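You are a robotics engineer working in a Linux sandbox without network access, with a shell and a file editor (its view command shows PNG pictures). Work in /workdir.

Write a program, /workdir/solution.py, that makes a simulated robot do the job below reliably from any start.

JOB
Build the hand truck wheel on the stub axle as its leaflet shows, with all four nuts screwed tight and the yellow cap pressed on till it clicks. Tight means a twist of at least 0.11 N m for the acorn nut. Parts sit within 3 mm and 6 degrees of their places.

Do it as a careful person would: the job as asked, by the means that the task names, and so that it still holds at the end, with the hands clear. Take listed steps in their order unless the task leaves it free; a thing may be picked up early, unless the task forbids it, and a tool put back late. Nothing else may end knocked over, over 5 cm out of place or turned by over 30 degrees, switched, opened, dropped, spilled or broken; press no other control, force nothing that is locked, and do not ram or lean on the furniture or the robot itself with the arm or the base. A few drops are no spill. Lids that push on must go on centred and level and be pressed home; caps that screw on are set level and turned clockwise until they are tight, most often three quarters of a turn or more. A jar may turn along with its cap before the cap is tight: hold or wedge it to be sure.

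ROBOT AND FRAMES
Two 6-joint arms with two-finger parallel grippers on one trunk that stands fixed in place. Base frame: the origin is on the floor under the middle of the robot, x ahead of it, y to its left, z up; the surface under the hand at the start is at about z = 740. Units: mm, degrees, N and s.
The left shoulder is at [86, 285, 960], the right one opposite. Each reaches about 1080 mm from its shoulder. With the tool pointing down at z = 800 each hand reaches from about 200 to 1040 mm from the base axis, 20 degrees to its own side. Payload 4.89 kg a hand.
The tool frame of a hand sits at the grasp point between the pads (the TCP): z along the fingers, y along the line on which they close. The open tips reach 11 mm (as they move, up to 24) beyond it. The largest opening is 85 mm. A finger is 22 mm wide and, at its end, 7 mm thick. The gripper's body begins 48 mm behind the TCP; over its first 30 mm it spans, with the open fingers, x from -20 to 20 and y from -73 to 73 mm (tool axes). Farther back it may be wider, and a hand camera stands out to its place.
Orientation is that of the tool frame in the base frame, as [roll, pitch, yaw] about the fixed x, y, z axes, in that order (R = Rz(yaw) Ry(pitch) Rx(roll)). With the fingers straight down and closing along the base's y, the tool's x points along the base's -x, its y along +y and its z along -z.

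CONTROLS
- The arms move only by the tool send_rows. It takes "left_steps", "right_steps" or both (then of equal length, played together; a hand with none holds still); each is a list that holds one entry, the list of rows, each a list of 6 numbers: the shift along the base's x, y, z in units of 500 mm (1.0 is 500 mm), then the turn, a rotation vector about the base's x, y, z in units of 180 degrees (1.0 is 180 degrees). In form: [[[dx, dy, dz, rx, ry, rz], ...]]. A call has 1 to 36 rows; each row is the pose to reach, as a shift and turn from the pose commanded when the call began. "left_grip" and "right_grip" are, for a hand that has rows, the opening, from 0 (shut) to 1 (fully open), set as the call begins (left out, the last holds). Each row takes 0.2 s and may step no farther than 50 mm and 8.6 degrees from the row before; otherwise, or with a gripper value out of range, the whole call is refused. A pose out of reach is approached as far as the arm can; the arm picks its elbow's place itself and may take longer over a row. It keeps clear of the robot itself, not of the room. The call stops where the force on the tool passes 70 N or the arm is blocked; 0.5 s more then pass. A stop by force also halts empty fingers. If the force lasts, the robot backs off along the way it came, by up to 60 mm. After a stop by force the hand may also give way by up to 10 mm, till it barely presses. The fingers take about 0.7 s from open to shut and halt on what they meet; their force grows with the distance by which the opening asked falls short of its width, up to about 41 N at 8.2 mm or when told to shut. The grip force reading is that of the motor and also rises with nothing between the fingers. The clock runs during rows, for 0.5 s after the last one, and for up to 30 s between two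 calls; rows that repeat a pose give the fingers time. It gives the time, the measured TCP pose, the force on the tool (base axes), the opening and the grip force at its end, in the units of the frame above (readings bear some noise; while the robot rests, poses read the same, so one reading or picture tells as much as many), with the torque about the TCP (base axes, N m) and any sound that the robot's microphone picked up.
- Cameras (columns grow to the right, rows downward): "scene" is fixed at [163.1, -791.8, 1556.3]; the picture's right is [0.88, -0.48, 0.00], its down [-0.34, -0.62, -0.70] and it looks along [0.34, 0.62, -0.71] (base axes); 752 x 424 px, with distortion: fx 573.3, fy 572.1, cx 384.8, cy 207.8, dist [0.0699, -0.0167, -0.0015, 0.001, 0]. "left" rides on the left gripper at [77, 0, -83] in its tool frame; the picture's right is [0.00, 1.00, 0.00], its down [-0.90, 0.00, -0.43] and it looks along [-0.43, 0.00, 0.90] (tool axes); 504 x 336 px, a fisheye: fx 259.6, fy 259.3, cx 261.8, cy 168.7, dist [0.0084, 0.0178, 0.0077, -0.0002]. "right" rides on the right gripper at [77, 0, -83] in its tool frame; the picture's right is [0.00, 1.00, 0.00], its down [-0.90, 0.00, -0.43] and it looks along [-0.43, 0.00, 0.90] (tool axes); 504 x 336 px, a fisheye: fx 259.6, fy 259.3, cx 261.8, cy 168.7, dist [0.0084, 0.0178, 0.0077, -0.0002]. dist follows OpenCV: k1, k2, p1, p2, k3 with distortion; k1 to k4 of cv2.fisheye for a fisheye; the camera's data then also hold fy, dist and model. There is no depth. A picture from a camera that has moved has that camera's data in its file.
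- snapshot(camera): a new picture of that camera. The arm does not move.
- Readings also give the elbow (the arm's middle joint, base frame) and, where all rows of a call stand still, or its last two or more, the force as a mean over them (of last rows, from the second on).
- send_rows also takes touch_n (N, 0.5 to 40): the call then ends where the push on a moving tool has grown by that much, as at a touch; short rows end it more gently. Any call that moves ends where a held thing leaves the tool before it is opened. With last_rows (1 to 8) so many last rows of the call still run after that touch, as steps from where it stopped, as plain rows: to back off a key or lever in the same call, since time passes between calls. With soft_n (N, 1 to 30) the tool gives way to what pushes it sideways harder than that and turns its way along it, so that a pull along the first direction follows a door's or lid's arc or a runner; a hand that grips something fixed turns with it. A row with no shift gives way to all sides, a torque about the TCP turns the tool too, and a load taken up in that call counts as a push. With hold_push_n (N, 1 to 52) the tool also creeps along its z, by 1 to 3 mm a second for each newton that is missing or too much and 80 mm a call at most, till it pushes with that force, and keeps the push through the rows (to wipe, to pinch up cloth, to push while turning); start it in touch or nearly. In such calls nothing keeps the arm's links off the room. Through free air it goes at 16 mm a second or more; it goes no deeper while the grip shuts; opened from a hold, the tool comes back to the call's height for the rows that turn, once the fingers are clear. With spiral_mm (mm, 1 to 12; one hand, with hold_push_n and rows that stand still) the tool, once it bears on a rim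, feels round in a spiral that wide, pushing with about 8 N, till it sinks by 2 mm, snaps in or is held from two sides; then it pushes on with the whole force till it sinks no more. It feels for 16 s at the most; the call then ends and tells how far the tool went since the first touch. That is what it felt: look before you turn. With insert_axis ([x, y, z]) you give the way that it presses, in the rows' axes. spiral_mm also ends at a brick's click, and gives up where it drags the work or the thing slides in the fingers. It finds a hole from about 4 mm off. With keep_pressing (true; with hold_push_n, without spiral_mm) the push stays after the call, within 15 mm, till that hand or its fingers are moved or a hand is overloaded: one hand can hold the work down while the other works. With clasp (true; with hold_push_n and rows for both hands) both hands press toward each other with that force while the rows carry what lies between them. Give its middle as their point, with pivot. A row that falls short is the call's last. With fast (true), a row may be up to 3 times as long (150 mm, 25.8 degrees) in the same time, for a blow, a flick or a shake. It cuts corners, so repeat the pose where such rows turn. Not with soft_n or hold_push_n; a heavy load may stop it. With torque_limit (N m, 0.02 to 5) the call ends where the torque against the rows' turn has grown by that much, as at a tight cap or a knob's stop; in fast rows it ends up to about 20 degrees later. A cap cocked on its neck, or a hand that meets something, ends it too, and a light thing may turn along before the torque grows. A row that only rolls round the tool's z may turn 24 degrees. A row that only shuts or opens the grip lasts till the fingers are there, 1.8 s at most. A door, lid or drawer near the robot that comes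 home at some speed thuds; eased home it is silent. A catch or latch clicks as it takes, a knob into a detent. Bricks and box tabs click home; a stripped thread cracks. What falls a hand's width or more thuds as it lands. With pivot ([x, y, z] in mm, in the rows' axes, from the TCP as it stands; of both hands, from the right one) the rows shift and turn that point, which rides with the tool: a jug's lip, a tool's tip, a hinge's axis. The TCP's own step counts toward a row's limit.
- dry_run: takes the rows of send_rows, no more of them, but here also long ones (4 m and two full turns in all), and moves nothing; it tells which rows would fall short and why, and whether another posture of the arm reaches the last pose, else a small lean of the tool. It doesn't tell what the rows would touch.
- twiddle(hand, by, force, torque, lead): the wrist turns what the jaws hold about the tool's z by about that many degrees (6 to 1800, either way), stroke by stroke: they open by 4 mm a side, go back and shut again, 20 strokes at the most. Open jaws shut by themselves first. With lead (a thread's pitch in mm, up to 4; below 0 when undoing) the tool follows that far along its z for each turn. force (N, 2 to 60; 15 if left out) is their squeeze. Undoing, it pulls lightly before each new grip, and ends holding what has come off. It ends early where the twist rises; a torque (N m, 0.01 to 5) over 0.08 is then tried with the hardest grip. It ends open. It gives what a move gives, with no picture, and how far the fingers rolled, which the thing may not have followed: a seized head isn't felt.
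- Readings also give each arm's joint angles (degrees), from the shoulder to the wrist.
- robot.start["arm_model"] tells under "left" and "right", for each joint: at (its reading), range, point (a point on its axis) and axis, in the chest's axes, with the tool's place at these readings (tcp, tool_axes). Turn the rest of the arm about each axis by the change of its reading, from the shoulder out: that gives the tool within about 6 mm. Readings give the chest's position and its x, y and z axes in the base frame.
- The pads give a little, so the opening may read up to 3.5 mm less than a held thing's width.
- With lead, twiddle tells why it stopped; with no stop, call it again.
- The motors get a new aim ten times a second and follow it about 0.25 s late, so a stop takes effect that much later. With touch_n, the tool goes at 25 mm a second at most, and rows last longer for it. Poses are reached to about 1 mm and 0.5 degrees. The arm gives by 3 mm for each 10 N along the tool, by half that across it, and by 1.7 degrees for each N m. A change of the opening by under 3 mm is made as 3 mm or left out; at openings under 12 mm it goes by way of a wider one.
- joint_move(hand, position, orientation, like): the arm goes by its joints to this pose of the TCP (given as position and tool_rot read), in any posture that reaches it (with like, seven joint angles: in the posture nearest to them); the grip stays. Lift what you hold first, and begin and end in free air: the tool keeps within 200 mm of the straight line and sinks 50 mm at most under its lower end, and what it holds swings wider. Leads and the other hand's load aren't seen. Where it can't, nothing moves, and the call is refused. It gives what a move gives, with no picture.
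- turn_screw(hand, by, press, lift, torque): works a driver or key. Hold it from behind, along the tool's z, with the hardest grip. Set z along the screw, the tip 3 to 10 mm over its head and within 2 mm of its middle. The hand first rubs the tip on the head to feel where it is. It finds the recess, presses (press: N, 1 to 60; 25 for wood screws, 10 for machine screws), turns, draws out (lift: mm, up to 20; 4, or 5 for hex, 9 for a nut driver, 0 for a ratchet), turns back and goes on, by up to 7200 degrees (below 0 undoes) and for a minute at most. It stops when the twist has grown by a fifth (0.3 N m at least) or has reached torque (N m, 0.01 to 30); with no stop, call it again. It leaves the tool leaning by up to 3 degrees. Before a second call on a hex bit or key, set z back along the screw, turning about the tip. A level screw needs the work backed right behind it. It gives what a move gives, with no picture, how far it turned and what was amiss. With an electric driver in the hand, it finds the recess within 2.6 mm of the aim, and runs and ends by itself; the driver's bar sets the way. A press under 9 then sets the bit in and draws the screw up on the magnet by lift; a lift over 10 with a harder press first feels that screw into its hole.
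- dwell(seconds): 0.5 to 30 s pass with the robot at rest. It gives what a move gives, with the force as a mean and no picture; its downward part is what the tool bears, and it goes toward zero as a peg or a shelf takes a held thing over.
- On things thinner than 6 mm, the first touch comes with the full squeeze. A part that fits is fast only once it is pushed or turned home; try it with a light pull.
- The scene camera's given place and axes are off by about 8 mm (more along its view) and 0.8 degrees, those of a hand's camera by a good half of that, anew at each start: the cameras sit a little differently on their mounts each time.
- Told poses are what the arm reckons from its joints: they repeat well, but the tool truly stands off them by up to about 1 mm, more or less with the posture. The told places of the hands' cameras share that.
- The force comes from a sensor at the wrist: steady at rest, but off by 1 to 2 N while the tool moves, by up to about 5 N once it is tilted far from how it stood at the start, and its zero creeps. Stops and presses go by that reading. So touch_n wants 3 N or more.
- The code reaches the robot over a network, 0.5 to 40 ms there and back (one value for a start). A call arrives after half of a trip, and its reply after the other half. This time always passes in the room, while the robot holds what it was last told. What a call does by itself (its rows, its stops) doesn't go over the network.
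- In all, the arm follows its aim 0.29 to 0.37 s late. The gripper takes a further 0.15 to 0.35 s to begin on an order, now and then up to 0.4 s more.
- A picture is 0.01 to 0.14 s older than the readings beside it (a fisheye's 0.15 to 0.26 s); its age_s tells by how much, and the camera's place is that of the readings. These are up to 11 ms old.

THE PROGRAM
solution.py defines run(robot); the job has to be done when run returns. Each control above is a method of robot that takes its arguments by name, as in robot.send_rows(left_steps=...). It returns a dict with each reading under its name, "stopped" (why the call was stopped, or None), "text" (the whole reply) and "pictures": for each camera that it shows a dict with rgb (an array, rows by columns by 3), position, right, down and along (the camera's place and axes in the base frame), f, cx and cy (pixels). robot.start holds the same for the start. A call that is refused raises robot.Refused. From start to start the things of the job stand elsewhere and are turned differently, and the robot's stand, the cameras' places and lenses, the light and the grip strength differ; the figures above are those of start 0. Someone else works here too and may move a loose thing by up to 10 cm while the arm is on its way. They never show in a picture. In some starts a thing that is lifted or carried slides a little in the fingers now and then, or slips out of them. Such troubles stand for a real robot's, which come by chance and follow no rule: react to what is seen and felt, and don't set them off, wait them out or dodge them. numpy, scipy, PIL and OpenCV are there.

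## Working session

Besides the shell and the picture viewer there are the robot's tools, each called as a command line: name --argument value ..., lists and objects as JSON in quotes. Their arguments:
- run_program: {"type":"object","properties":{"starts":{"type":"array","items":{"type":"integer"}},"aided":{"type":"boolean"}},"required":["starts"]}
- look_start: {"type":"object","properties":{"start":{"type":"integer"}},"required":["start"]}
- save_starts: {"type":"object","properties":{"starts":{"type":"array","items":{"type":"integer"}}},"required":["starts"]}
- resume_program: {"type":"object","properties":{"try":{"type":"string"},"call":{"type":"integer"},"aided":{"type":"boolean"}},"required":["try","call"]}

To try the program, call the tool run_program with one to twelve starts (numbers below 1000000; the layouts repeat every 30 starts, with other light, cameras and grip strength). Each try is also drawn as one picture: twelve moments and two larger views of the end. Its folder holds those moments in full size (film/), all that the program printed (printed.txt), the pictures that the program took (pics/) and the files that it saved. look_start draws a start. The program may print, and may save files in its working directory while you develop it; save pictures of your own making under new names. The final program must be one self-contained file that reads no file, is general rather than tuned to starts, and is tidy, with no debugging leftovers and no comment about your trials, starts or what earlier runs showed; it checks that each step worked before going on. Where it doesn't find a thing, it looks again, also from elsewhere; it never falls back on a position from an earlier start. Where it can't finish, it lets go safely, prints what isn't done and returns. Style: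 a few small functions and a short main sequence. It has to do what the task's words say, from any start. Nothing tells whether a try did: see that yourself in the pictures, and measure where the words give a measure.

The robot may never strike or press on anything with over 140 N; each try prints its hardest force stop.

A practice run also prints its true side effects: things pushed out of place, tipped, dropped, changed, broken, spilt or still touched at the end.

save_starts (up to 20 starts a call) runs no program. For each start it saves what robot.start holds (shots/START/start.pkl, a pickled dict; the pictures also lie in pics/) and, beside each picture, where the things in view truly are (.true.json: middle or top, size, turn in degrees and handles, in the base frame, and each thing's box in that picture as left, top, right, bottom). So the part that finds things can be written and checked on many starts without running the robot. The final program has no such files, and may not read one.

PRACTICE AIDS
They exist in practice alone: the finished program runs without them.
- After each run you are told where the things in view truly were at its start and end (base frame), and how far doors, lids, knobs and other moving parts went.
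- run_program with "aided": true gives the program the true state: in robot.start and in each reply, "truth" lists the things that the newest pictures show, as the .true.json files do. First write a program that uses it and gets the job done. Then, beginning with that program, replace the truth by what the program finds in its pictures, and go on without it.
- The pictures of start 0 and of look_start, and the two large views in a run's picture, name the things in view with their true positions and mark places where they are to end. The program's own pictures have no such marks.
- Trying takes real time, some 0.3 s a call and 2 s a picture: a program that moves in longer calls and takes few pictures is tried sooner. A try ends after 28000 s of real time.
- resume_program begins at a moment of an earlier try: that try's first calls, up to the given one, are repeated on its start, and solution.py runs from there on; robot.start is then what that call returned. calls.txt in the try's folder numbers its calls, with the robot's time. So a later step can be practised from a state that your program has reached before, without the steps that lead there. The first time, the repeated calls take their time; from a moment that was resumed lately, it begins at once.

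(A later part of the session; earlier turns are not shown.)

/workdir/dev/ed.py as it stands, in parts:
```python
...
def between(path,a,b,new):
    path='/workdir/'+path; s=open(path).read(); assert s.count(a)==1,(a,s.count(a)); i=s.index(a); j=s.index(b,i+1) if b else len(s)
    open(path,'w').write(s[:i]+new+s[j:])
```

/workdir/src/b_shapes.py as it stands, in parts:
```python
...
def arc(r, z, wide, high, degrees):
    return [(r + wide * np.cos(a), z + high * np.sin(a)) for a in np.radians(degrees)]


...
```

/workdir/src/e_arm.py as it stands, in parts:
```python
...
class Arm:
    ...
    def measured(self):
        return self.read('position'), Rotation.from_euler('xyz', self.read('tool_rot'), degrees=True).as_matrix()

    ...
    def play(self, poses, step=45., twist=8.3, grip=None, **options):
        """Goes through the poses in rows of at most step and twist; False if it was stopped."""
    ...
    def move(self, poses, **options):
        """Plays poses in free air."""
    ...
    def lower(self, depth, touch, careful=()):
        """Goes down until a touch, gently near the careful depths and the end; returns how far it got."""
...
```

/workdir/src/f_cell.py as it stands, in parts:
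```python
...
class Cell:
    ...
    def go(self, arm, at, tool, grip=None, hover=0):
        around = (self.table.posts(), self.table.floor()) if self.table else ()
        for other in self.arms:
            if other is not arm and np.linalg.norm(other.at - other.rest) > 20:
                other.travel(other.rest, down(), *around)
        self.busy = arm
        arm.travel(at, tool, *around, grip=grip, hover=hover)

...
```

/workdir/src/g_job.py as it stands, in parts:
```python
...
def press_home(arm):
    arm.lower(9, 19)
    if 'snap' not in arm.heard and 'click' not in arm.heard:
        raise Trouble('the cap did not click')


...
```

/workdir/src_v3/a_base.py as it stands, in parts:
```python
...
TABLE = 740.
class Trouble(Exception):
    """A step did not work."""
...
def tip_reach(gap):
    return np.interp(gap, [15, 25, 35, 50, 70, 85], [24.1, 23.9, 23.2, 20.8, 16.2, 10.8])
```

```bash
cd /workdir; cat src/g_job.py; cat dev/build.py dev/footer.py dev/x_drop.py dev/lg.sh; ls dev runs | head -150
```

```text
# ---------------------------------------------------------------- building the wheel

def make_room(cell):
    """Moves off one small part that the wheel would hide; True once none is left."""
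    if cell.lost:
        cell.look_for_lost()
    for thing in sorted(cell.table.things, key=lambda thing: -thing.strength):
        if thing.kind in ('nut', 'washer', 'cap') and 50 < apart(thing.at, cell.table.axle) < WHEEL_ROOM:
            if (found := cell.examine(thing, thing.kind)) and found.kind != 'sleeve':
                cell.take(found, aside=True)
            return False
    return True


def check_seat(view, hold, at, tool):
    """Corrects the hold by a picture, for the part may have slid or tipped in the fingers."""
    part, results = PARTS[hold.kind], []
    doubt = errors((1, .3, 1.5), (1.5 if part.wall else .5, 2, 3 * part.studs), tool)
    for slide in range(0, min(int(part.height - part.tips), 13), 4):
        foot, R, _, sharpness = fit([view], part.bodies, at + tool @ (hold.foot + slide * Z), tool @ hold.R, doubt)
        results.append((sharpness - slide / 80, foot, R))
    _, foot, R = max(results, key=lambda result: result[0])
    hold.foot, hold.R = (foot - at) @ tool, tool.T @ R


def aim(cell, step):
    """Holds the part over its site, checks in a picture how it sits in the fingers and lines it up."""
    arm, table, hold = cell.right, cell.table, cell.right.hold

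    def pose(quarter):
        over = np.array([*table.site(step)[:2], TABLE + AXLE_HEIGHT + 15])
        return hold.tool_pose(over, turn(Z, table.wheel_yaw + quarter))

    quarter = min((0, 90, 180, 270), key=lambda q: cell.effort(arm, *pose(q), hold.width, table.posts()))
    cell.go(arm, *pose(quarter))
    view = arm.look()
    check_seat(view, hold, *arm.measured())
    if step.stud is not None and not table.find_wheel(view):
        raise Trouble('the studs do not show clearly')
    arm.move([pose(quarter)])


def slip_on(arm, step):
    """Lowers the held part onto the axle or stud as far as it or the fingers go."""
    hold, arm.heard = arm.hold, ''
    goal = max(step.seat + step.drive, step.ledge - hold.foot[2] + tip_reach(hold.width))
    engaged = (goal + step.entry) / 2

    def height():
        at, tool = arm.measured()
        return (at + tool @ hold.foot)[2] - TABLE

    # A spiral would cock the tire, which is held by one side; it is tried at several places instead.
    over = arm.at - (height() - step.entry) * Z
    for shift in [(0, 0), *arc(0, 0, 1.6, 1.6, range(0, 600, 100))]:
        if any(shift):
            arm.move([(over + [*shift, 0], arm.tool)])
        arm.lower(height() - goal + (4 if step.drive else 1.5), 7, [height() - step.entry])
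        if height() <= engaged or step.kind != 'tire':
            break
    if height() > engaged and step.kind != 'tire':
        arm.play([(arm.at, arm.tool)], hold_push_n=10, spiral_mm=4)
    if height() > engaged or step.kind == 'nut' and height() < goal - 3:
        raise Trouble(f'the {step.kind} does not go on')


def press_home(arm):
    arm.lower(9, 19)
    if 'snap' not in arm.heard and 'click' not in arm.heard:
        raise Trouble('the cap did not click')


def tighten(arm, idle):
    """Nudges the nut on until the twist over idle is ample or forces the fingers apart, then eases off.
    True if the nut is tight."""
    twists, most, gap = [], 0., arm.read('finger_gap')
    for nudge in range(14):
        arm.spin(2.5)
        twists.append(arm.read('wrist_torque')[2] - idle)
        most, forced = max(most, sum(twists[-3:]) / 3), arm.read('finger_gap') > gap + 1
        if most > AMPLE or forced or nudge > 2 and most < .04 or arm.roll(arm.at, arm.tool) > arm.ROLL + 3:
            break
    for _ in range(4):
        if arm.read('wrist_torque')[2] - idle > .06:
            arm.spin(-2.5)
    return most > (TIGHT if forced else AMPLE)


def screw_down(arm, table, step):
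    """Turns the nut in the fingers clockwise, stroke by stroke, until it is down and tight."""
    at, thread = table.site(step) + (11.5 + tip_reach(13)) * Z, step.drive / PITCH * 360
    idle = []
    while table.turned < 2 * thread:
        arm.grip(21)
        arm.move([(at, arm.tool)])
        arm.spin(-60 * ((arm.roll(arm.at, arm.tool) + arm.ROLL) // 60))
        idle.append(arm.read('wrist_torque')[2])
        start = arm.roll(arm.at, arm.tool)
        if abs(arm.grip(0) - PARTS['nut'].width) > 3:
            raise Trouble('the nut is not between the fingers')
        stroke = 60 * ((arm.ROLL - start) // 60)
        quick = np.clip(thread - 300 - table.turned, 0, stroke)
        free = ((not quick or arm.spin(quick, torque_limit=.08))
                and (quick == stroke or arm.spin(stroke - quick, 6, torque_limit=.06)))
        tight = not free and tighten(arm, np.mean(idle[-5:]))
        table.turned += arm.roll(arm.at, arm.tool) - start
        if tight and table.turned < thread - 300:
            raise Trouble('the nut binds before it is down')
        if tight:
            return
    raise Trouble('the nut does not get tight')


def look_down(cell, step):
    arm, table, part = cell.right, cell.table, PARTS[step.kind]
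    height = max(TABLE + step.seat + part.height + 45 + .7 * part.radius, TABLE + AXLE_HEIGHT + 30)
    yaw = table.wheel_yaw + 90 * round(heading(-arm.tool[:, 0]) / 90)
    cell.go(arm, np.array([*table.site(step)[:2], height]), down(yaw), 85)
    return arm.look()


def is_on(cell, step, colour=0.):
    """Looks whether the part is on its site, with at least this much of its colour showing."""
    view, table, part = look_down(cell, step), cell.table, PARTS[step.kind]
    if HUB in table.mounted:
        table.find_wheel(view, step.stud)
    site, doubt = table.site(step), errors((.7, .7, 2 + step.drive / 3), (1.5, 1.5, 4 * part.studs))
    foot, R, _, sharpness = fit([view], part.bodies, site, turn(Z, table.wheel_yaw), doubt)
    return (sharpness > .9 and view.colour_share(part, foot, R) >= colour
            and apart(foot, site) < 4 and -6 < foot[2] - site[2] < 6 + step.drive and tilt(R) < 7)


def grip_on_site(cell, step):
    """Grips a part that is on its site but not driven home; False if the fingers miss it."""
    arm, table, part = cell.right, cell.table, PARTS[step.kind]
    foot = table.site(step) + step.drive * Z
    poses = [grip_at(step.kind, foot, turn(Z, table.wheel_yaw + yaw), 0, part.tips)[:2] for yaw in (0, 90, 180, 270)]
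    cell.go(arm, *min(poses, key=lambda pose: abs(arm.roll(*pose))), part.width + 12, hover=25)
    if arm.lower(25, 6) > 21 and abs(arm.grip(0) - part.width) < 2.5:
        return True
    arm.grip(part.width + 12)
    return False


def has_fallen_on(cell, step):
    """Whether a part that was lost is on its site; if it has yet to be driven home, it is gripped there."""
    return (is_on(cell, step, PARTS[step.kind].shows) and cell.lost
            and apart(cell.lost.at, cell.table.site(step)) < 25 and (not step.drive or grip_on_site(cell, step)))


def mount(cell, step):
    """One attempt at a step; True if the part is on."""
    arm, table = cell.right, cell.table
    if not (cell.setbacks and has_fallen_on(cell, step)):
        if not cell.take(cell.find(step.kind)):
            return False
        table.turned = 0.
        aim(cell, step)
        slip_on(arm, step)
    arm.hold, cell.lost = None, Thing(step.kind, table.site(step))
    try:
        if step.kind == 'cap':
            press_home(arm)
        elif step.kind == 'nut':
            screw_down(arm, table, step)
    finally:
        arm.grip(PARTS[step.kind].width + 9)
    if not step.drive and not is_on(cell, step):
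        raise Trouble(f'the {step.kind} is not in its place')
    table.mounted.append(step)
    cell.lost = None
    return True


def straighten(cell):
    """Turns the wheel by its rim towards the way that it stands in the leaflet; True once it does."""
    if not cell.table.find_wheel(look_down(cell, RIM)):
        raise Trouble('the wheel does not show clearly')
    off = (cell.table.wheel_yaw + 45) % 90 - 45
    if abs(off) > 2 and grip_on_site(cell, RIM):
        cell.right.spin(off, 4, torque_limit=.3)
        cell.right.grip(PARTS['rim'].width + 9)
        cell.table.wheel_yaw -= off
    return abs(off) <= 2


def withdraw(cell):
    for arm in cell.arms:
        cell.persist(lambda: cell.go(arm, arm.rest, down()) or True, attempts=2)


def run(robot):
    cell, steps = Cell(robot), list(STEPS)
    if cell.persist(cell.survey, attempts=3):
        while steps:
            if steps[0].kind in ('hub', 'tire'):
                cell.persist(make_room, cell)
            if not cell.persist(mount, cell, steps[0]):
                break
            steps.pop(0)
    if not steps:
        cell.persist(straighten, cell, attempts=4)
    withdraw(cell)
    print('Not done: ' + ', '.join(step.kind for step in steps) if steps else 'The wheel is built.')
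# build.py [final] [resume RUN CALL] [stop N] [extra FILE]
import sys,glob,pickle,base64
a=sys.argv[1:]
s=''.join(open(f).read() for f in sorted(glob.glob('/workdir/src/[a-y]_*.py')))
if 'final' not in a:
    f=open('/workdir/dev/footer.py').read()
    if 'resume' in a:
        i=a.index('resume'); st=pickle.load(open(a[i+1]+'/states.pkl','rb'))[int(a[i+2])]
        f=f.replace('RESUME = None','RESUME = '+repr(base64.b64encode(pickle.dumps(st))))
    if 'stop' in a: f=f.replace('STOP = 99','STOP = '+a[a.index('stop')+1])
    if 'extra' in a: f+=open(a[a.index('extra')+1]).read()
    s+=f
open('/workdir/solution.py','w').write(s); compile(s,'s','exec'); print(len(s.split('\n')),'lines')


# ================================================================ dev only
import pickle, time, sys, traceback, base64
np.set_printoptions(suppress=True, precision=2, linewidth=250)
RESUME = None
KIND = {'plate': 'rim', **{k: k for k in PARTS}}
def say(*a):
    with open('log.txt', 'a') as f: f.write(' '.join(map(str, a)) + '\n')
def print(*a): say('!!!', *a); sys.stdout.write(f'[{Spy.t:.0f}] ' + ' '.join(map(str, a)) + '\n')
class Spy:
    t, n, truth, looks, states = 0, 0, None, [], {}
    def __init__(s, robot): s.robot, s.start, s.Refused = robot, robot.start, robot.Refused
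    def send_rows(s, **k):
        r = s.robot.send_rows(**k); Spy.n += 1; Spy.t = r['t']; side = 'right' if 'right_steps' in k else 'left'
        g = lambda n: np.array(r[f'{side}_{n}'])
        who = [f.name for f in traceback.extract_stack()[-5:-1] if f.name not in ('play', 'move', 'wrapped')]
        o = {a.replace(side + '_', ''): (round(b * 85) if 'grip' in a else b) for a, b in k.items() if 'steps' not in a and b is not False}
        extra = [l for l in r['text'].split('\n') if 'reach' in l or 'spiral' in l or 'felt' in l or ('hold_push_n' in k and ':' not in l)]
        say(f"  {Spy.n} t{r['t']:.0f} {side[0]} {'.'.join(who[-2:])} {len(k[side + '_steps'][0])} {o or ''} p{g('position')} F{g('contact_force')} Tz{g('wrist_torque')[2]} gap{g('finger_gap')} q{np.delete(g('joint angles'), 2).round().astype(int).tolist()}",
            (r['stopped'] or '')[:75], r.get('heard') or '', extra or '')
        if 'spiral_mm' in k: say('   SPIRAL', r['text'].split('\n')[-3:])
        return r
    def dry_run(s, **k):
        r = s.robot.dry_run(**k); Spy.n += 1
        if 'every row is in reach' not in r['text']: say(f'  {Spy.n} DRY', r['text'][:260].replace('\n', ' '))
        return r
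    def snapshot(s, **k):
        r = s.robot.snapshot(**k); Spy.n += 1; Spy.truth = r.get('truth'); return r
def true_of(kind, at):
    ts = [t for t in Spy.truth or [] if KIND.get(t['name'].split()[-1]) == kind]
    return min(ts, key=lambda t: np.linalg.norm(t['centre'] - at)) if ts else None
def versus(kind, foot, R):
    c = foot + R[:, 2] * PARTS[kind].height / 2; t = true_of(kind, c)
    return f"{kind} c{c} tilt {tilt(R):.1f} yaw {heading(R[:, 0]):.1f} dir {heading(-R[:, 2]):.0f}" + (f" | err {c - t['centre']} true tilt {t['tilt']} yaw {t['yaw']}" if t else '')
_look = Arm.look
def look(arm):
    v = _look(arm); who = [f.name for f in traceback.extract_stack()[-4:-1]]
    v.n = Spy.n; Spy.looks.append(dict(n=Spy.n, who=who, side=arm.side, pose=arm.measured(), gap=arm.read('finger_gap'), mount=arm.mount.copy(), truth=Spy.truth,
                                       picture={k: x for k, x in v.picture.items() if k != 'rgb'}))
    pickle.dump(Spy.looks, open('looks.pkl', 'wb')); return v
Arm.look = look
_fit = fit
def fit(views, bodies, foot, R, *a):
    r = _fit(views, bodies, foot, R, *a); who = sys._getframe(1).f_code.co_name
    if who == 'check_seat': return r
    if who == 'match' and len(a[-1]) == 3 and a[-1][0] == 6: pass
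    elif who != 'measure':
        kind = next((k for k, p in PARTS.items() if p.bodies is bodies), None)
        say(f' FIT {who} #{views[-1].n} moved {r[0] - foot} turned {turn_between(R, r[1])} len {r[2]:.0f} sharp {r[3]:.2f}', versus(kind, *r[:2]) if kind else (r[0], round(heading(r[1][:, 0]), 1), views[0].mount if bodies is STAND else (t := true_of('hub', r[0])) and (t['centre'], t['yaw'] % 90)))
    return r
fit.__name__ = 'fit'
_cs = check_seat
def check_seat(view, hold, at, tool):
    f0, R0 = at + tool @ hold.foot, tool @ hold.R; _cs(view, hold, at, tool); f, R = at + tool @ hold.foot, tool @ hold.R
    say(f' FIT aim #{view.n} moved {f - f0} turned {turn_between(R0, R)} len 0 sharp 0', versus(hold.kind, f, R))
_tighten = tighten
def tighten(*a):
    r = _tighten(*a); say(f' TWIST {r:.3f} idle {a[1]:.3f}'); return r
_fw = Table.find_wheel
def find_wheel(tb, view, *a):
    r = _fw(tb, view, *a); t = true_of('hub', tb.wheel); say(f' WHEEL #{view.n} {r} {tb.wheel} yaw {tb.wheel_yaw:.1f}', t and (t['centre'], (t['yaw'] + 45) % 90 - 45)); return r
Table.find_wheel = find_wheel
_measure = measure
def measure(views, part, middle):
    r = _measure(views, part, middle); kind = next(k for k, p in PARTS.items() if p is part)
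    say(f' MEASURE #{views[-1].n} merit {r[0]:.1f} sharp {r[1]:.2f}', versus(kind, *r[2:])); return r
_examine = Cell.examine
def examine(cell, thing, kind):
    say(f'EXAMINE {thing.kind} {thing.at} {thing.strength:.2f} for {kind}'); return _examine(cell, thing, kind)
Cell.examine = examine
_take = Cell.take
def take(cell, thing, aside=False):
    say(f'TAKE {thing.kind} {thing.at} aside={aside}'); return _take(cell, thing, aside)
Cell.take = take
_screw = screw_down
def screw_down(*a):
    _screw(*a); say('SCREWED', a[1].turned)
_persist = Cell.persist
def persist(cell, action, *a, **k):
    tb = cell.table
    if tb:
        say(f'==== {action.__name__} {a[1:]} call {Spy.n} t{Spy.t:.0f}', ' '.join(f'{t.kind}{t.at[:2].round()}{t.strength:.2f}' for t in tb.things))
        Spy.states[Spy.n] = dict(axle=tb.axle, wheel=tb.wheel, wheel_yaw=tb.wheel_yaw, leaflet=tb.leaflet, rests=tb.rests, done=len(tb.mounted),
            things=[(t.kind, t.at, t.strength) for t in tb.things], arms=[(x.mount.copy(), x.at, x.tool) for x in cell.arms], busy=cell.busy.side, n=Spy.n)
        pickle.dump(Spy.states, open('states.pkl', 'wb'))
    if RESUME and action.__name__ == 'survey':
        s = pickle.loads(base64.b64decode(RESUME)); tb = cell.table = Table(s['axle']); Spy.n = s['n']
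        tb.wheel, tb.wheel_yaw, tb.leaflet, tb.rests, tb.mounted = s['wheel'], s['wheel_yaw'], s['leaflet'], s['rests'], STEPS[:s['done']]
        tb.things = [Thing(*t) for t in s['things']]; cell.busy = getattr(cell, s['busy'])
        for x, (m, at, tool) in zip(cell.arms, s['arms']): x.mount[:], x.at, x.tool = m, at, tool
        return True
    if action.__name__ == 'mount' and a[1] in tb.mounted: return True
    if action.__name__ == 'make_room' and RESUME and len(tb.mounted) > 6: return True
    if action.__name__ == 'mount' and STEPS.index(a[1]) >= STOP: return False
    return _persist(cell, action, *a, **k)
Cell.persist = persist
STOP = 99
_run = run
def run(robot):
    try: _run(Spy(robot))
    except Exception: say(traceback.format_exc()); print('CRASH', traceback.format_exc().split('\n')[-2][:200])


# dev only: lets go of a carried part on the way
_rng, _move, _dropped = None, Arm.move, {}
RATE = .4
def move(arm, poses, **o):
    global _rng
    if _rng is None: _rng = np.random.default_rng(int(abs(arm.robot.start['pictures']['scene']['rgb'].sum())) + Spy.n)
    caller = sys._getframe(1).f_code.co_name
    if not (arm.hold and caller == 'travel' and len(poses) > 4 and _dropped.get(arm.hold.kind, 0) < (4 if arm.hold.kind == 'nut' else 1) and _rng.random() < RATE):
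        return _move(arm, poses, **o)
    k = int(_rng.integers(2, len(poses))); kind = arm.hold.kind; _dropped[kind] = _dropped.get(kind, 0) + 1
    _move(arm, poses[:k], **o)
    hold, arm.hold = arm.hold, None
    _move(arm, poses[k:k + 3], **{**o, 'grip': hold.width + 12})
    lost = Thing(kind, arm.at + arm.tool @ hold.foot)
    arm.robot.robot.dwell(seconds=1); Spy.n += 1
    r = arm.robot.robot.snapshot(camera='scene'); Spy.n += 1; Spy.looks.append(dict(n=Spy.n, who=['scene'], side='scene'))
    say('DROP', kind, lost.at, [(t['centre'], t['tilt']) for t in r['truth'] if KIND.get(t['name'].split()[-1]) == kind])
    raise Dropped(f'DROP {kind} at {lost.at.round()}', lost)
Arm.move = move
#!/bin/bash
# lg.sh RUN FROM_T TO_T
awk -v a=$2 -v b=$3 '{ if (match($0,/^  [0-9]+ t[0-9]+/)) { split($0,f," "); t=substr(f[2],2)+0 } if (t>=a && t<=b) print }' runs/$1/log.txt | sed 's/stopped in row/row/; s/(right hand): //; s/the force on the tool changed by as much as/TOUCH/; s/the torque grew by the amount asked.*/TORQUE/; s/np.float64//g; s/array//g' | grep -v SPIRAL | cut -c1-${4:-190}
dev:
base.py
build.py
cal1.py
collect_close.py
collect_survey.py
crop.py
ed.py
footer.py
geo.py
geo2.py
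layouts.py
lg.sh
lib.py
meas.py
mont.py
motion.py
show.py
slips.py
stat.py
sv.py
t_aim.py
t_b.py
t_cal.py
t_col.py
t_exam.py
t_fit.py
t_mask.py
t_meas.py
t_nut.py
t_on.py
t_plan.py
t_shape.py
t_sv.py
t_tight.py
t_tire.py
t_tire2.py
t_tire3.py
t_twin.py
t_w.py
undist.py
x_drop.py
x_dry.py
x_flip.py

runs:
003_start0
004_start0
005_start0
006_start0
007_start0
008_start0
009_start0
010_start0
011_start0
012_start19
012_start2
012_start27
012_start8
013_start1
013_start10
013_start11
013_start12
013_start13
013_start24
013_start3
013_start4
013_start5
013_start6
013_start7
013_start9
014_start30
014_start35
014_start37
014_start49
015_start35
016_start30
016_start31
016_start32
016_start33
016_start34
016_start36
016_start37
016_start38
016_start39
016_start40
016_start41
016_start42
017_start31
018_start54
018_start59
019_start30
020_start37
020_start43
020_start44
020_start45
020_start46
020_start47
020_start48
020_start49
020_start50
020_start51
020_start52
020_start53
021_start30
021_start31
021_start34
021_start35
021_start36
021_start39
021_start40
021_start42
021_start55
021_start56
021_start57
021_start58
022_start60
022_start61
022_start62
022_start63
022_start64
022_start65
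022_start66
022_start67
```

```bash
cd /workdir; cat dev/ed.py; python3 - <<'E'
import sys; sys.path.insert(0,'dev')
from ed import *
between('src/g_job.py','def slip_on(arm, step):','def press_home(arm):','''def foot_height(arm):
    at, tool = arm.measured()
    return (at + tool @ arm.hold.foot)[2] - TABLE


def slip_on(arm, step):
    """Lowers the held part onto the axle or stud as far as it or the fingers go."""
    def sink():
        arm.lower(foot_height(arm) - goal + (4 if step.drive else 1.5), 7, [foot_height(arm) - step.entry])

    def stuck():
        return foot_height(arm) > (goal + step.entry) / 2

    goal = max(step.seat + step.drive, step.ledge - arm.hold.foot[2] + tip_reach(arm.hold.width))
    over, arm.heard = arm.at - (foot_height(arm) - step.entry) * Z, ''
    sink()
    if step.kind == 'tire':     # held by one side, it would cock in a spiral
        for shift in arc(0, 0, 1.6, 1.6, range(0, 600, 100)):
            if stuck():
                arm.move([(over + [*shift, 0], arm.tool)])
                sink()
    elif stuck():
        arm.play([(arm.at, arm.tool)], hold_push_n=10, spiral_mm=4)
    if stuck() or step.kind == 'nut' and foot_height(arm) < goal - 3:
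        raise Trouble(f'the {step.kind} does not go on')


''')
E
sed -n 40,80p src/g_job.py; python3 dev/build.py final
```

```text
def edit(path, pairs):
    path='/workdir/'+path; s=open(path).read()
    for a,b in pairs:
        assert s.count(a)==1,(path,a,s.count(a))
        s=s.replace(a,b)
    open(path,'w').write(s)
def between(path,a,b,new):
    path='/workdir/'+path; s=open(path).read(); assert s.count(a)==1,(a,s.count(a)); i=s.index(a); j=s.index(b,i+1) if b else len(s)
    open(path,'w').write(s[:i]+new+s[j:])
    if step.stud is not None and not table.find_wheel(view):
        raise Trouble('the studs do not show clearly')
    arm.move([pose(quarter)])


def foot_height(arm):
    at, tool = arm.measured()
    return (at + tool @ arm.hold.foot)[2] - TABLE


def slip_on(arm, step):
    """Lowers the held part onto the axle or stud as far as it or the fingers go."""
    def sink():
        arm.lower(foot_height(arm) - goal + (4 if step.drive else 1.5), 7, [foot_height(arm) - step.entry])

    def stuck():
        return foot_height(arm) > (goal + step.entry) / 2

    goal = max(step.seat + step.drive, step.ledge - arm.hold.foot[2] + tip_reach(arm.hold.width))
    over, arm.heard = arm.at - (foot_height(arm) - step.entry) * Z, ''
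    sink()
    if step.kind == 'tire':     # held by one side, it would cock in a spiral
        for shift in arc(0, 0, 1.6, 1.6, range(0, 600, 100)):
            if stuck():
                arm.move([(over + [*shift, 0], arm.tool)])
                sink()
    elif stuck():
        arm.play([(arm.at, arm.tool)], hold_push_n=10, spiral_mm=4)
    if stuck() or step.kind == 'nut' and foot_height(arm) < goal - 3:
        raise Trouble(f'the {step.kind} does not go on')


def press_home(arm):
    arm.lower(9, 19)
    if 'snap' not in arm.heard and 'click' not in arm.heard:
        raise Trouble('the cap did not click')


def tighten(arm, idle):
    """Nudges the nut on until the twist over idle is ample or forces the fingers apart, then eases off.
    True if the nut is tight."""
1293 lines
```

run_program --starts '[100,101,102,103,104,105,106,107,108,109,110,111]'

```text
start 100: the program ran to its end; ended at 1022 s after 660 calls; force stops 0; side effects: none; picture: runs/023_start100/film.png
truly, at the start (base frame, mm): axle collar middle [651.0, -307.0, 748.0], turned -173.0 degrees; axle washer middle [826.0, -279.0, 755.0], turned -94.0 degrees; ball bearing middle [833.0, -71.0, 745.0], turned 38.0 degrees; wheel hub middle [523.0, -240.0, 766.0], turned 94.0 degrees; spacer sleeve middle [762.0, -151.0, 752.0], turned 159.0 degrees; ball bearing middle [752.0, -272.0, 745.0], turned -73.0 degrees; foam tire middle [516.0, 117.0, 766.0], turned -81.0 degrees; rim plate middle [496.0, -475.0, 746.0], turned 101.0 degrees; axle washer middle [830.0, -342.0, 755.0], turned -90.0 degrees; acorn nut middle [725.0, 207.0, 747.0], turned -46.0 degrees; acorn nut middle [729.0, 267.0, 747.0], turned -155.0 degrees; acorn nut middle [536.0, 276.0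, 747.0], turned -63.0 degrees; acorn nut middle [696.0, 328.0, 747.0], turned 97.0 degrees; axle cap middle [951.0, -356.0, 751.0], turned 35.0 degrees
truly, at the end (base frame, mm): axle collar middle [665.0, -100.0, 762.0], turned -160.0 degrees; axle washer middle [665.0, -100.0, 771.0], turned -87.0 degrees; ball bearing middle [665.0, -100.0, 778.0], turned 88.0 degrees; wheel hub middle [665.0, -99.0, 799.0], turned 89.0 degrees; spacer sleeve middle [665.0, -100.0, 796.0], turned -164.0 degrees; ball bearing middle [665.0, -100.0, 814.0], turned -32.0 degrees; foam tire middle [664.0, -99.0, 795.0], turned -172.0 degrees; rim plate middle [665.0, -99.0, 813.0], turned 179.0 degrees; axle washer middle [665.0, -100.0, 821.0], turned -23.0 degrees; acorn nut middle [692.0, -72.0, 821.0], turned -135.0 degrees; acorn nut middle [637.0, -125.0, 821.0], turned -73.0 degrees; acorn nut middle [639.0, -71.0, 821.0], turned -137.0 degrees; acorn nut middle [691.0, -126.0, 821.0], turned -137.0 degrees; axle cap middle [665.0, -100.0, 834.0], turned 65.0 degrees
The wheel is built.

start 101: the program ran to its end; ended at 974 s after 647 calls; force stops 0; side effects: none; picture: runs/023_start101/film.png
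truly, at the start (base frame, mm): axle collar middle [701.0, -180.0, 748.0], turned -31.0 degrees; axle washer middle [780.0, -328.0, 755.0], turned -90.0 degrees; ball bearing middle [860.0, -432.0, 745.0], turned -171.0 degrees; wheel hub middle [507.0, -300.0, 766.0], turned 122.0 degrees; spacer sleeve middle [825.0, -484.0, 752.0], turned -32.0 degrees; ball bearing middle [762.0, -185.0, 745.0], turned 54.0 degrees; foam tire middle [478.0, 42.0, 766.0], turned -147.0 degrees; rim plate middle [532.0, -530.0, 746.0], turned -136.0 degrees; axle washer middle [780.0, -392.0, 755.0], turned -90.0 degrees; acorn nut middle [729.0, 296.0, 747.0], turned -34.0 degrees; acorn nut middle [788.0, 24.0, 747.0], turned -127.0 degrees; acorn nut middle [774.0, -90.0, 747.0], turned 26.0 degrees; acorn nut middle [723.0, 247.0, 747.0], turned 141.0 degrees; axle cap middle [884.0, -488.0, 751.0], turned 140.0 degrees
truly, at the end (base frame, mm): axle collar middle [615.0, -150.0, 762.0], turned -23.0 degrees; axle washer middle [615.0, -150.0, 771.0], turned -24.0 degrees; ball bearing middle [615.0, -150.0, 814.0], turned 179.0 degrees; wheel hub middle [616.0, -150.0, 799.0], turned 179.0 degrees; spacer sleeve middle [615.0, -150.0, 796.0], turned -69.0 degrees; ball bearing middle [615.0, -150.0, 778.0], turned 101.0 degrees; foam tire middle [616.0, -150.0, 795.0], turned -148.0 degrees; rim plate middle [616.0, -150.0, 813.0], turned -92.0 degrees; axle washer middle [615.0, -150.0, 821.0], turned -21.0 degrees; acorn nut middle [642.0, -177.0, 821.0], turned 165.0 degrees; acorn nut middle [588.0, -176.0, 821.0], turned 165.0 degrees; acorn nut middle [643.0, -123.0, 821.0], turned -135.0 degrees; acorn nut middle [589.0, -122.0, 821.0], turned -136.0 degrees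; axle cap middle [615.0, -150.0, 834.0], turned 171.0 degrees; filter cover middle [590.0, 760.0, 773.0], turned -90.0 degrees
The wheel is built.

start 102: the program ran to its end; ended at 1099 s after 715 calls; force stops 0; side effects: none; picture: runs/023_start102/film.png
truly, at the start (base frame, mm): axle collar middle [400.0, -212.0, 748.0], turned -178.0 degrees; axle washer middle [727.0, -376.0, 755.0], turned -94.0 degrees; ball bearing middle [693.0, -170.0, 745.0], turned 114.0 degrees; wheel hub middle [588.0, -401.0, 766.0], turned 141.0 degrees; spacer sleeve middle [313.0, -347.0, 752.0], turned 2.0 degrees; ball bearing middle [711.0, -622.0, 745.0], turned -139.0 degrees; foam tire middle [405.0, 41.0, 766.0], turned 125.0 degrees; rim plate middle [472.0, -612.0, 746.0], turned 10.0 degrees; axle washer middle [728.0, -447.0, 755.0], turned -84.0 degrees; acorn nut middle [329.0, 280.0, 747.0], turned -151.0 degrees; acorn nut middle [597.0, 272.0, 747.0], turned -151.0 degrees; acorn nut middle [685.0, -29.0, 747.0], turned 36.0 degrees; acorn nut middle [768.0, 108.0, 747.0], turned 13.0 degrees; axle cap middle [439.0, -292.0, 751.0], turned -1.0 degrees; wheel leaflet middle [872.0, -266.0, 873.0], turned -88.0 degrees
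truly, at the end (base frame, mm): axle collar middle [565.0, -200.0, 762.0], turned -175.0 degrees; axle washer middle [565.0, -200.0, 771.0], turned -87.0 degrees; ball bearing middle [565.0, -200.0, 778.0], turned 76.0 degrees; wheel hub middle [565.0, -199.0, 799.0], turned 90.0 degrees; spacer sleeve middle [565.0, -200.0, 796.0], turned 18.0 degrees; ball bearing middle [565.0, -200.0, 814.0], turned -120.0 degrees; foam tire middle [565.0, -199.0, 795.0], turned 80.0 degrees; rim plate middle [566.0, -199.0, 813.0], turned -1.0 degrees; axle washer middle [565.0, -200.0, 821.0], turned -56.0 degrees; acorn nut middle [592.0, -226.0, 821.0], turned -164.0 degrees; acorn nut middle [538.0, -172.0, 821.0], turned -74.0 degrees; acorn nut middle [592.0, -172.0, 821.0], turned -132.0 degrees; acorn nut middle [538.0, -226.0, 821.0], turned 168.0 degrees; axle cap middle [565.0, -200.0, 834.0], turned 92.0 degrees
the nut slipped out of the fingers
The wheel is built.

start 103: the program ran to its end; ended at 973 s after 631 calls; force stops 0; side effects: none; picture: runs/023_start103/film.png
truly, at the start (base frame, mm): axle collar middle [453.0, -417.0, 748.0], turned -102.0 degrees; axle washer middle [730.0, -328.0, 755.0], turned -90.0 degrees; ball bearing middle [384.0, -351.0, 745.0], turned -70.0 degrees; wheel hub middle [382.0, -230.0, 766.0], turned 17.0 degrees; spacer sleeve middle [555.0, -296.0, 752.0], turned -88.0 degrees; ball bearing middle [747.0, -577.0, 745.0], turned 36.0 degrees; foam tire middle [561.0, 26.0, 766.0], turned 143.0 degrees; rim plate middle [438.0, -572.0, 746.0], turned 9.0 degrees; axle washer middle [730.0, -392.0, 755.0], turned -90.0 degrees; acorn nut middle [582.0, 280.0, 747.0], turned -83.0 degrees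; acorn nut middle [787.0, 186.0, 747.0], turned -177.0 degrees; acorn nut middle [504.0, 196.0, 747.0], turned 161.0 degrees; acorn nut middle [685.0, 351.0, 747.0], turned -36.0 degrees; axle cap middle [889.0, -371.0, 751.0], turned 43.0 degrees; wheel leaflet middle [848.0, -76.0, 873.0], turned -90.0 degrees
truly, at the end (base frame, mm): axle washer middle [565.0, -150.0, 821.0], turned -107.0 degrees; ball bearing middle [565.0, -150.0, 778.0], turned -67.0 degrees; wheel hub middle [565.0, -149.0, 799.0], turned 1.0 degrees; spacer sleeve middle [565.0, -150.0, 796.0], turned -73.0 degrees; ball bearing middle [565.0, -150.0, 814.0], turned 32.0 degrees; foam tire middle [565.0, -150.0, 795.0], turned 102.0 degrees; rim plate middle [565.0, -149.0, 813.0], turned 91.0 degrees; axle washer middle [565.0, -150.0, 771.0], turned -81.0 degrees; acorn nut middle [537.0, -123.0, 821.0], turned -135.0 degrees; acorn nut middle [539.0, -177.0, 821.0], turned -73.0 degrees; acorn nut middle [591.0, -122.0, 821.0], turned -134.0 degrees; acorn nut middle [593.0, -176.0, 821.0], turned -136.0 degrees; axle cap middle [565.0, -150.0, 834.0], turned 76.0 degrees
The wheel is built.

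start 104: the program ran to its end; ended at 1120 s after 727 calls; force stops 0; side effects: none; picture: runs/023_start104/film.png
truly, at the start (base frame, mm): axle collar middle [314.0, -98.0, 748.0], turned -120.0 degrees; axle washer middle [728.0, -172.0, 755.0], turned -93.0 degrees; ball bearing middle [737.0, -101.0, 745.0], turned 55.0 degrees; wheel hub middle [534.0, -207.0, 766.0], turned -85.0 degrees; spacer sleeve middle [685.0, 99.0, 752.0], turned 147.0 degrees; ball bearing middle [660.0, -203.0, 745.0], turned -92.0 degrees; foam tire middle [396.0, 179.0, 766.0], turned -10.0 degrees; rim plate middle [672.0, -431.0, 746.0], turned -7.0 degrees; axle washer middle [730.0, -242.0, 755.0], turned -90.0 degrees; acorn nut middle [577.0, 120.0, 747.0], turned 2.0 degrees; acorn nut middle [721.0, 310.0, 747.0], turned 87.0 degrees; acorn nut middle [560.0, 481.0, 747.0], turned -175.0 degrees; acorn nut middle [561.0, 431.0, 747.0], turned -35.0 degrees; axle cap middle [832.0, -270.0, 751.0], turned -103.0 degrees; wheel leaflet middle [906.0, 15.0, 873.0], turned -90.0 degrees
truly, at the end (base frame, mm): wheel hub middle [565.0, 1.0, 799.0], turned -88.0 degrees; foam tire middle [564.0, 2.0, 795.0], turned -67.0 degrees; rim plate middle [565.0, 1.0, 813.0], turned 1.0 degrees; axle washer middle [565.0, 0.0, 821.0], turned 68.0 degrees; acorn nut middle [591.0, 29.0, 821.0], turned -133.0 degrees; acorn nut middle [539.0, -26.0, 821.0], turned -130.0 degrees; acorn nut middle [593.0, -25.0, 821.0], turned -13.0 degrees; acorn nut middle [537.0, 27.0, 821.0], turned -134.0 degrees; axle cap middle [565.0, 0.0, 834.0], turned -54.0 degrees
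the washer does not go on
The wheel is built.

start 105: the program ran to its end; ended at 1001 s after 641 calls; force stops 0; side effects: none; picture: runs/023_start105/film.png
truly, at the start (base frame, mm): axle collar middle [870.0, -475.0, 748.0], turned -68.0 degrees; axle washer middle [730.0, -328.0, 755.0], turned -90.0 degrees; ball bearing middle [636.0, -254.0, 745.0], turned -15.0 degrees; wheel hub middle [375.0, -318.0, 766.0], turned 41.0 degrees; spacer sleeve middle [711.0, -175.0, 752.0], turned -36.0 degrees; ball bearing middle [574.0, -370.0, 745.0], turned -82.0 degrees; foam tire middle [582.0, 131.0, 766.0], turned -101.0 degrees; rim plate middle [476.0, -551.0, 746.0], turned -114.0 degrees; axle washer middle [730.0, -392.0, 755.0], turned -90.0 degrees; acorn nut middle [844.0, 189.0, 747.0], turned -109.0 degrees; acorn nut middle [706.0, 354.0, 747.0], turned -169.0 degrees; acorn nut middle [369.0, 19.0, 747.0], turned 8.0 degrees; acorn nut middle [560.0, 328.0, 747.0], turned 173.0 degrees; axle cap middle [561.0, -301.0, 751.0], turned 36.0 degrees
truly, at the end (base frame, mm): wheel hub middle [566.0, -149.0, 799.0], turned 89.0 degrees; foam tire middle [565.0, -149.0, 795.0], turned 168.0 degrees; rim plate middle [566.0, -149.0, 813.0], turned -92.0 degrees; axle washer middle [565.0, -150.0, 821.0], turned -95.0 degrees; acorn nut middle [538.0, -175.0, 821.0], turned -103.0 degrees; acorn nut middle [592.0, -177.0, 821.0], turned -113.0 degrees; acorn nut middle [593.0, -123.0, 821.0], turned -12.0 degrees; acorn nut middle [540.0, -121.0, 821.0], turned -105.0 degrees; axle cap middle [565.0, -150.0, 834.0], turned 1.0 degrees
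the collar slipped out of the fingers
The wheel is built.

start 106: the program ran to its end; ended at 1021 s after 648 calls; force stops 0; side effects: none; picture: runs/023_start106/film.png
truly, at the start (base frame, mm): axle collar middle [820.0, -442.0, 748.0], turned -157.0 degrees; axle washer middle [727.0, -321.0, 755.0], turned -94.0 degrees; ball bearing middle [597.0, -565.0, 745.0], turned -169.0 degrees; wheel hub middle [387.0, -157.0, 766.0], turned 25.0 degrees; spacer sleeve middle [641.0, -291.0, 752.0], turned -25.0 degrees; ball bearing middle [826.0, -529.0, 745.0], turned -177.0 degrees; foam tire middle [504.0, 85.0, 766.0], turned -132.0 degrees; rim plate middle [573.0, -451.0, 746.0], turned -167.0 degrees; axle washer middle [730.0, -392.0, 755.0], turned -90.0 degrees; acorn nut middle [821.0, 169.0, 747.0], turned -22.0 degrees; acorn nut middle [731.0, -74.0, 747.0], turned 175.0 degrees; acorn nut middle [533.0, 296.0, 747.0], turned -26.0 degrees; acorn nut middle [715.0, 167.0, 747.0], turned -149.0 degrees; axle cap middle [719.0, -490.0, 751.0], turned -108.0 degrees; wheel leaflet middle [883.0, -179.0, 873.0], turned -93.0 degrees
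truly, at the end (base frame, mm): axle collar middle [565.0, -150.0, 762.0], turned -120.0 degrees; axle washer middle [565.0, -150.0, 821.0], turned -69.0 degrees; ball bearing middle [565.0, -150.0, 778.0], turned -165.0 degrees; wheel hub middle [565.0, -150.0, 799.0], turned -2.0 degrees; spacer sleeve middle [565.0, -150.0, 796.0], turned -26.0 degrees; ball bearing middle [565.0, -150.0, 814.0], turned 178.0 degrees; foam tire middle [564.0, -150.0, 795.0], turned -179.0 degrees; rim plate middle [565.0, -149.0, 813.0], turned -91.0 degrees; axle washer middle [565.0, -150.0, 771.0], turned -58.0 degrees; acorn nut middle [539.0, -122.0, 821.0], turned 163.0 degrees; acorn nut middle [593.0, -123.0, 821.0], turned 166.0 degrees; acorn nut middle [538.0, -176.0, 821.0], turned -134.0 degrees; acorn nut middle [591.0, -177.0, 821.0], turned -78.0 degrees; axle cap middle [565.0, -150.0, 834.0], turned -34.0 degrees; filter cover middle [540.0, 760.0, 773.0], turned -90.0 degrees
The wheel is built.

start 107: the program ran to its end; ended at 1071 s after 686 calls; force stops 0; side effects: none; picture: runs/023_start107/film.png
truly, at the start (base frame, mm): axle collar middle [875.0, -113.0, 748.0], turned -7.0 degrees; axle washer middle [880.0, -278.0, 755.0], turned -90.0 degrees; ball bearing middle [695.0, -409.0, 745.0], turned -128.0 degrees; wheel hub middle [563.0, -126.0, 766.0], turned 16.0 degrees; spacer sleeve middle [771.0, -244.0, 752.0], turned -94.0 degrees; ball bearing middle [815.0, -396.0, 745.0], turned 70.0 degrees; foam tire middle [685.0, 150.0, 766.0], turned -20.0 degrees; rim plate middle [584.0, -430.0, 746.0], turned 93.0 degrees; axle washer middle [879.0, -335.0, 755.0], turned -89.0 degrees; acorn nut middle [911.0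, 130.0, 747.0], turned -89.0 degrees; acorn nut middle [982.0, 176.0, 747.0], turned 125.0 degrees; acorn nut middle [864.0, -43.0, 747.0], turned -27.0 degrees; acorn nut middle [761.0, 400.0, 747.0], turned 30.0 degrees; axle cap middle [1018.0, -401.0, 751.0], turned 126.0 degrees
truly, at the end (base frame, mm): wheel hub middle [715.0, -99.0, 799.0], turned -1.0 degrees; foam tire middle [715.0, -99.0, 795.0], turned -36.0 degrees; rim plate middle [715.0, -99.0, 813.0], turned 89.0 degrees; axle washer middle [715.0, -100.0, 821.0], turned -23.0 degrees; acorn nut middle [743.0, -73.0, 821.0], turned -16.0 degrees; acorn nut middle [688.0, -126.0, 821.0], turned -133.0 degrees; acorn nut middle [742.0, -127.0, 821.0], turned -109.0 degrees; acorn nut middle [689.0, -72.0, 821.0], turned -45.0 degrees; axle cap middle [715.0, -100.0, 834.0], turned 111.0 degrees
the bearing slipped out of the fingers
The wheel is built.

start 108: the program ran to its end; ended at 1135 s after 724 calls; force stops 0; side effects: none; picture: runs/023_start108/film.png
truly, at the start (base frame, mm): axle collar middle [745.0, -461.0, 748.0], turned 5.0 degrees; axle washer middle [830.0, -328.0, 755.0], turned -90.0 degrees; ball bearing middle [807.0, -192.0, 745.0], turned -17.0 degrees; wheel hub middle [471.0, -169.0, 766.0], turned -40.0 degrees; spacer sleeve middle [745.0, -357.0, 752.0], turned -57.0 degrees; ball bearing middle [747.0, -258.0, 745.0], turned 17.0 degrees; foam tire middle [665.0, 84.0, 766.0], turned -24.0 degrees; rim plate middle [565.0, -374.0, 746.0], turned -130.0 degrees; axle washer middle [830.0, -392.0, 755.0], turned -90.0 degrees; acorn nut middle [825.0, 122.0, 747.0], turned -173.0 degrees; acorn nut middle [799.0, 284.0, 747.0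], turned -127.0 degrees; acorn nut middle [831.0, -21.0, 747.0], turned -95.0 degrees; acorn nut middle [914.0, 97.0, 747.0], turned 123.0 degrees; axle cap middle [917.0, -456.0, 751.0], turned 112.0 degrees; wheel leaflet middle [993.0, -187.0, 873.0], turned -89.0 degrees
truly, at the end (base frame, mm): axle washer middle [665.0, -149.0, 821.0], turned -21.0 degrees; wheel hub middle [665.0, -149.0, 799.0], turned 1.0 degrees; ball bearing middle [665.0, -150.0, 814.0], turned 61.0 degrees; foam tire middle [664.0, -150.0, 795.0], turned -112.0 degrees; rim plate middle [665.0, -150.0, 813.0], turned -89.0 degrees; acorn nut middle [639.0, -177.0, 821.0], turned 77.0 degrees; acorn nut middle [693.0, -175.0, 821.0], turned -17.0 degrees; acorn nut middle [691.0, -122.0, 821.0], turned -13.0 degrees; acorn nut middle [638.0, -123.0, 821.0], turned -74.0 degrees; axle cap middle [665.0, -150.0, 834.0], turned 177.0 degrees
the fingers missed the nut
the nut slipped out of the fingers
the nut slipped out of the fingers
The wheel is built.

start 109: the program ran to its end; ended at 1031 s after 683 calls; force stops 0; side effects: none; picture: runs/023_start109/film.png
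truly, at the start (base frame, mm): axle collar middle [656.0, -36.0, 748.0], turned 18.0 degrees; axle washer middle [730.0, -328.0, 755.0], turned -90.0 degrees; ball bearing middle [711.0, -488.0, 745.0], turned 1.0 degrees; wheel hub middle [514.0, -326.0, 766.0], turned -23.0 degrees; spacer sleeve middle [666.0, -120.0, 752.0], turned 69.0 degrees; ball bearing middle [743.0, -630.0, 745.0], turned 171.0 degrees; foam tire middle [422.0, 45.0, 766.0], turned -146.0 degrees; rim plate middle [462.0, -576.0, 746.0], turned -85.0 degrees; axle washer middle [721.0, -398.0, 753.0], turned -90.0 degrees; acorn nut middle [596.0, 245.0, 747.0], turned 3.0 degrees; acorn nut middle [763.0, 168.0, 747.0], turned 23.0 degrees; acorn nut middle [439.0, 345.0, 747.0], turned 21.0 degrees; acorn nut middle [631.0, 189.0, 747.0], turned -52.0 degrees; axle cap middle [801.0, -483.0, 751.0], turned -132.0 degrees; wheel leaflet middle [899.0, -144.0, 873.0], turned -90.0 degrees
truly, at the end (base frame, mm): axle collar middle [565.0, -150.0, 762.0], turned 26.0 degrees; axle washer middle [565.0, -150.0, 771.0], turned -112.0 degrees; ball bearing middle [565.0, -150.0, 778.0], turned -3.0 degrees; wheel hub middle [565.0, -151.0, 799.0], turned 1.0 degrees; spacer sleeve middle [565.0, -150.0, 796.0], turned 121.0 degrees; ball bearing middle [565.0, -150.0, 814.0], turned -150.0 degrees; foam tire middle [566.0, -151.0, 795.0], turned -145.0 degrees; rim plate middle [566.0, -151.0, 813.0], turned 1.0 degrees; axle washer middle [565.0, -150.0, 821.0], turned -81.0 degrees; acorn nut middle [539.0, -178.0, 821.0], turned -133.0 degrees; acorn nut middle [593.0, -177.0, 821.0], turned 134.0 degrees; acorn nut middle [538.0, -124.0, 821.0], turned -137.0 degrees; acorn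 nut middle [592.0, -124.0, 821.0], turned 167.0 degrees; axle cap middle [565.0, -150.0, 834.0], turned -144.0 degrees
the fingers missed the washer
the bearing slipped out of the fingers
the nut slipped out of the fingers
The wheel is built.

start 110: the program ran to its end; ended at 1154 s after 767 calls; force stops 0; side effects: none; picture: runs/023_start110/film.png
truly, at the start (base frame, mm): axle collar middle [780.0, -74.0, 748.0], turned -140.0 degrees; axle washer middle [830.0, -228.0, 755.0], turned -90.0 degrees; ball bearing middle [784.0, -396.0, 745.0], turned -176.0 degrees; wheel hub middle [495.0, -83.0, 766.0], turned 31.0 degrees; spacer sleeve middle [779.0, 56.0, 752.0], turned 159.0 degrees; ball bearing middle [711.0, -199.0, 745.0], turned 41.0 degrees; foam tire middle [588.0, 170.0, 766.0], turned -8.0 degrees; rim plate middle [607.0, -535.0, 746.0], turned 92.0 degrees; axle washer middle [830.0, -292.0, 755.0], turned -90.0 degrees; acorn nut middle [784.0, 186.0, 747.0], turned 0.0 degrees; acorn nut middle [679.0, 379.0, 747.0], turned 138.0 degrees; acorn nut middle [730.0, 55.0, 747.0], turned -65.0 degrees; acorn nut middle [772.0, 330.0, 747.0], turned 46.0 degrees; axle cap middle [872.0, -370.0, 751.0], turned 151.0 degrees
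truly, at the end (base frame, mm): wheel hub middle [666.0, -50.0, 799.0], turned 0.0 degrees; foam tire middle [665.0, -50.0, 795.0], turned -55.0 degrees; rim plate middle [666.0, -50.0, 813.0], turned 180.0 degrees; axle washer middle [665.0, -50.0, 821.0], turned -21.0 degrees; acorn nut middle [693.0, -24.0, 821.0], turned -14.0 degrees; acorn nut middle [639.0, -23.0, 821.0], turned -71.0 degrees; acorn nut middle [693.0, -77.0, 821.0], turned 104.0 degrees; acorn nut middle [639.0, -77.0, 821.0], turned -44.0 degrees; axle cap middle [665.0, -50.0, 834.0], turned 179.0 degrees
the sleeve slipped out of the fingers
the fingers missed the bearing
the nut slipped out of the fingers
The wheel is built.

start 111: the program ran to its end; ended at 1167 s after 802 calls; force stops 0; side effects: none; picture: runs/023_start111/film.png
truly, at the start (base frame, mm): axle collar middle [573.0, -167.0, 748.0], turned -80.0 degrees; axle washer middle [830.0, -178.0, 755.0], turned -90.0 degrees; ball bearing middle [556.0, -112.0, 745.0], turned -70.0 degrees; wheel hub middle [497.0, 16.0, 766.0], turned -136.0 degrees; spacer sleeve middle [766.0, -28.0, 752.0], turned 136.0 degrees; ball bearing middle [686.0, -523.0, 745.0], turned 135.0 degrees; foam tire middle [651.0, 254.0, 766.0], turned 22.0 degrees; rim plate middle [626.0, -330.0, 746.0], turned 63.0 degrees; axle washer middle [827.0, -243.0, 755.0], turned -91.0 degrees; acorn nut middle [810.0, 268.0, 747.0], turned -177.0 degrees; acorn nut middle [463.0, 354.0, 747.0], turned 135.0 degrees; acorn nut middle [669.0, 95.0, 747.0], turned 177.0 degrees; acorn nut middle [837.0, 195.0, 747.0], turned -30.0 degrees; axle cap middle [811.0, -426.0, 751.0], turned 121.0 degrees
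truly, at the end (base frame, mm): wheel hub middle [665.0, 1.0, 799.0], turned 90.0 degrees; foam tire middle [666.0, 0.0, 795.0], turned 20.0 degrees; rim plate middle [665.0, 0.0, 813.0], turned 91.0 degrees; axle washer middle [665.0, 0.0, 821.0], turned -23.0 degrees; acorn nut middle [639.0, -26.0, 821.0], turned -102.0 degrees; acorn nut middle [638.0, 27.0, 821.0], turned -39.0 degrees; acorn nut middle [692.0, 28.0, 821.0], turned 169.0 degrees; acorn nut middle [692.0, -26.0, 821.0], turned 45.0 degrees; axle cap middle [665.0, 0.0, 834.0], turned 147.0 degrees
the hub slipped out of the fingers
the nut slipped out of the fingers
the nut slipped out of the fingers
The wheel is built.
```

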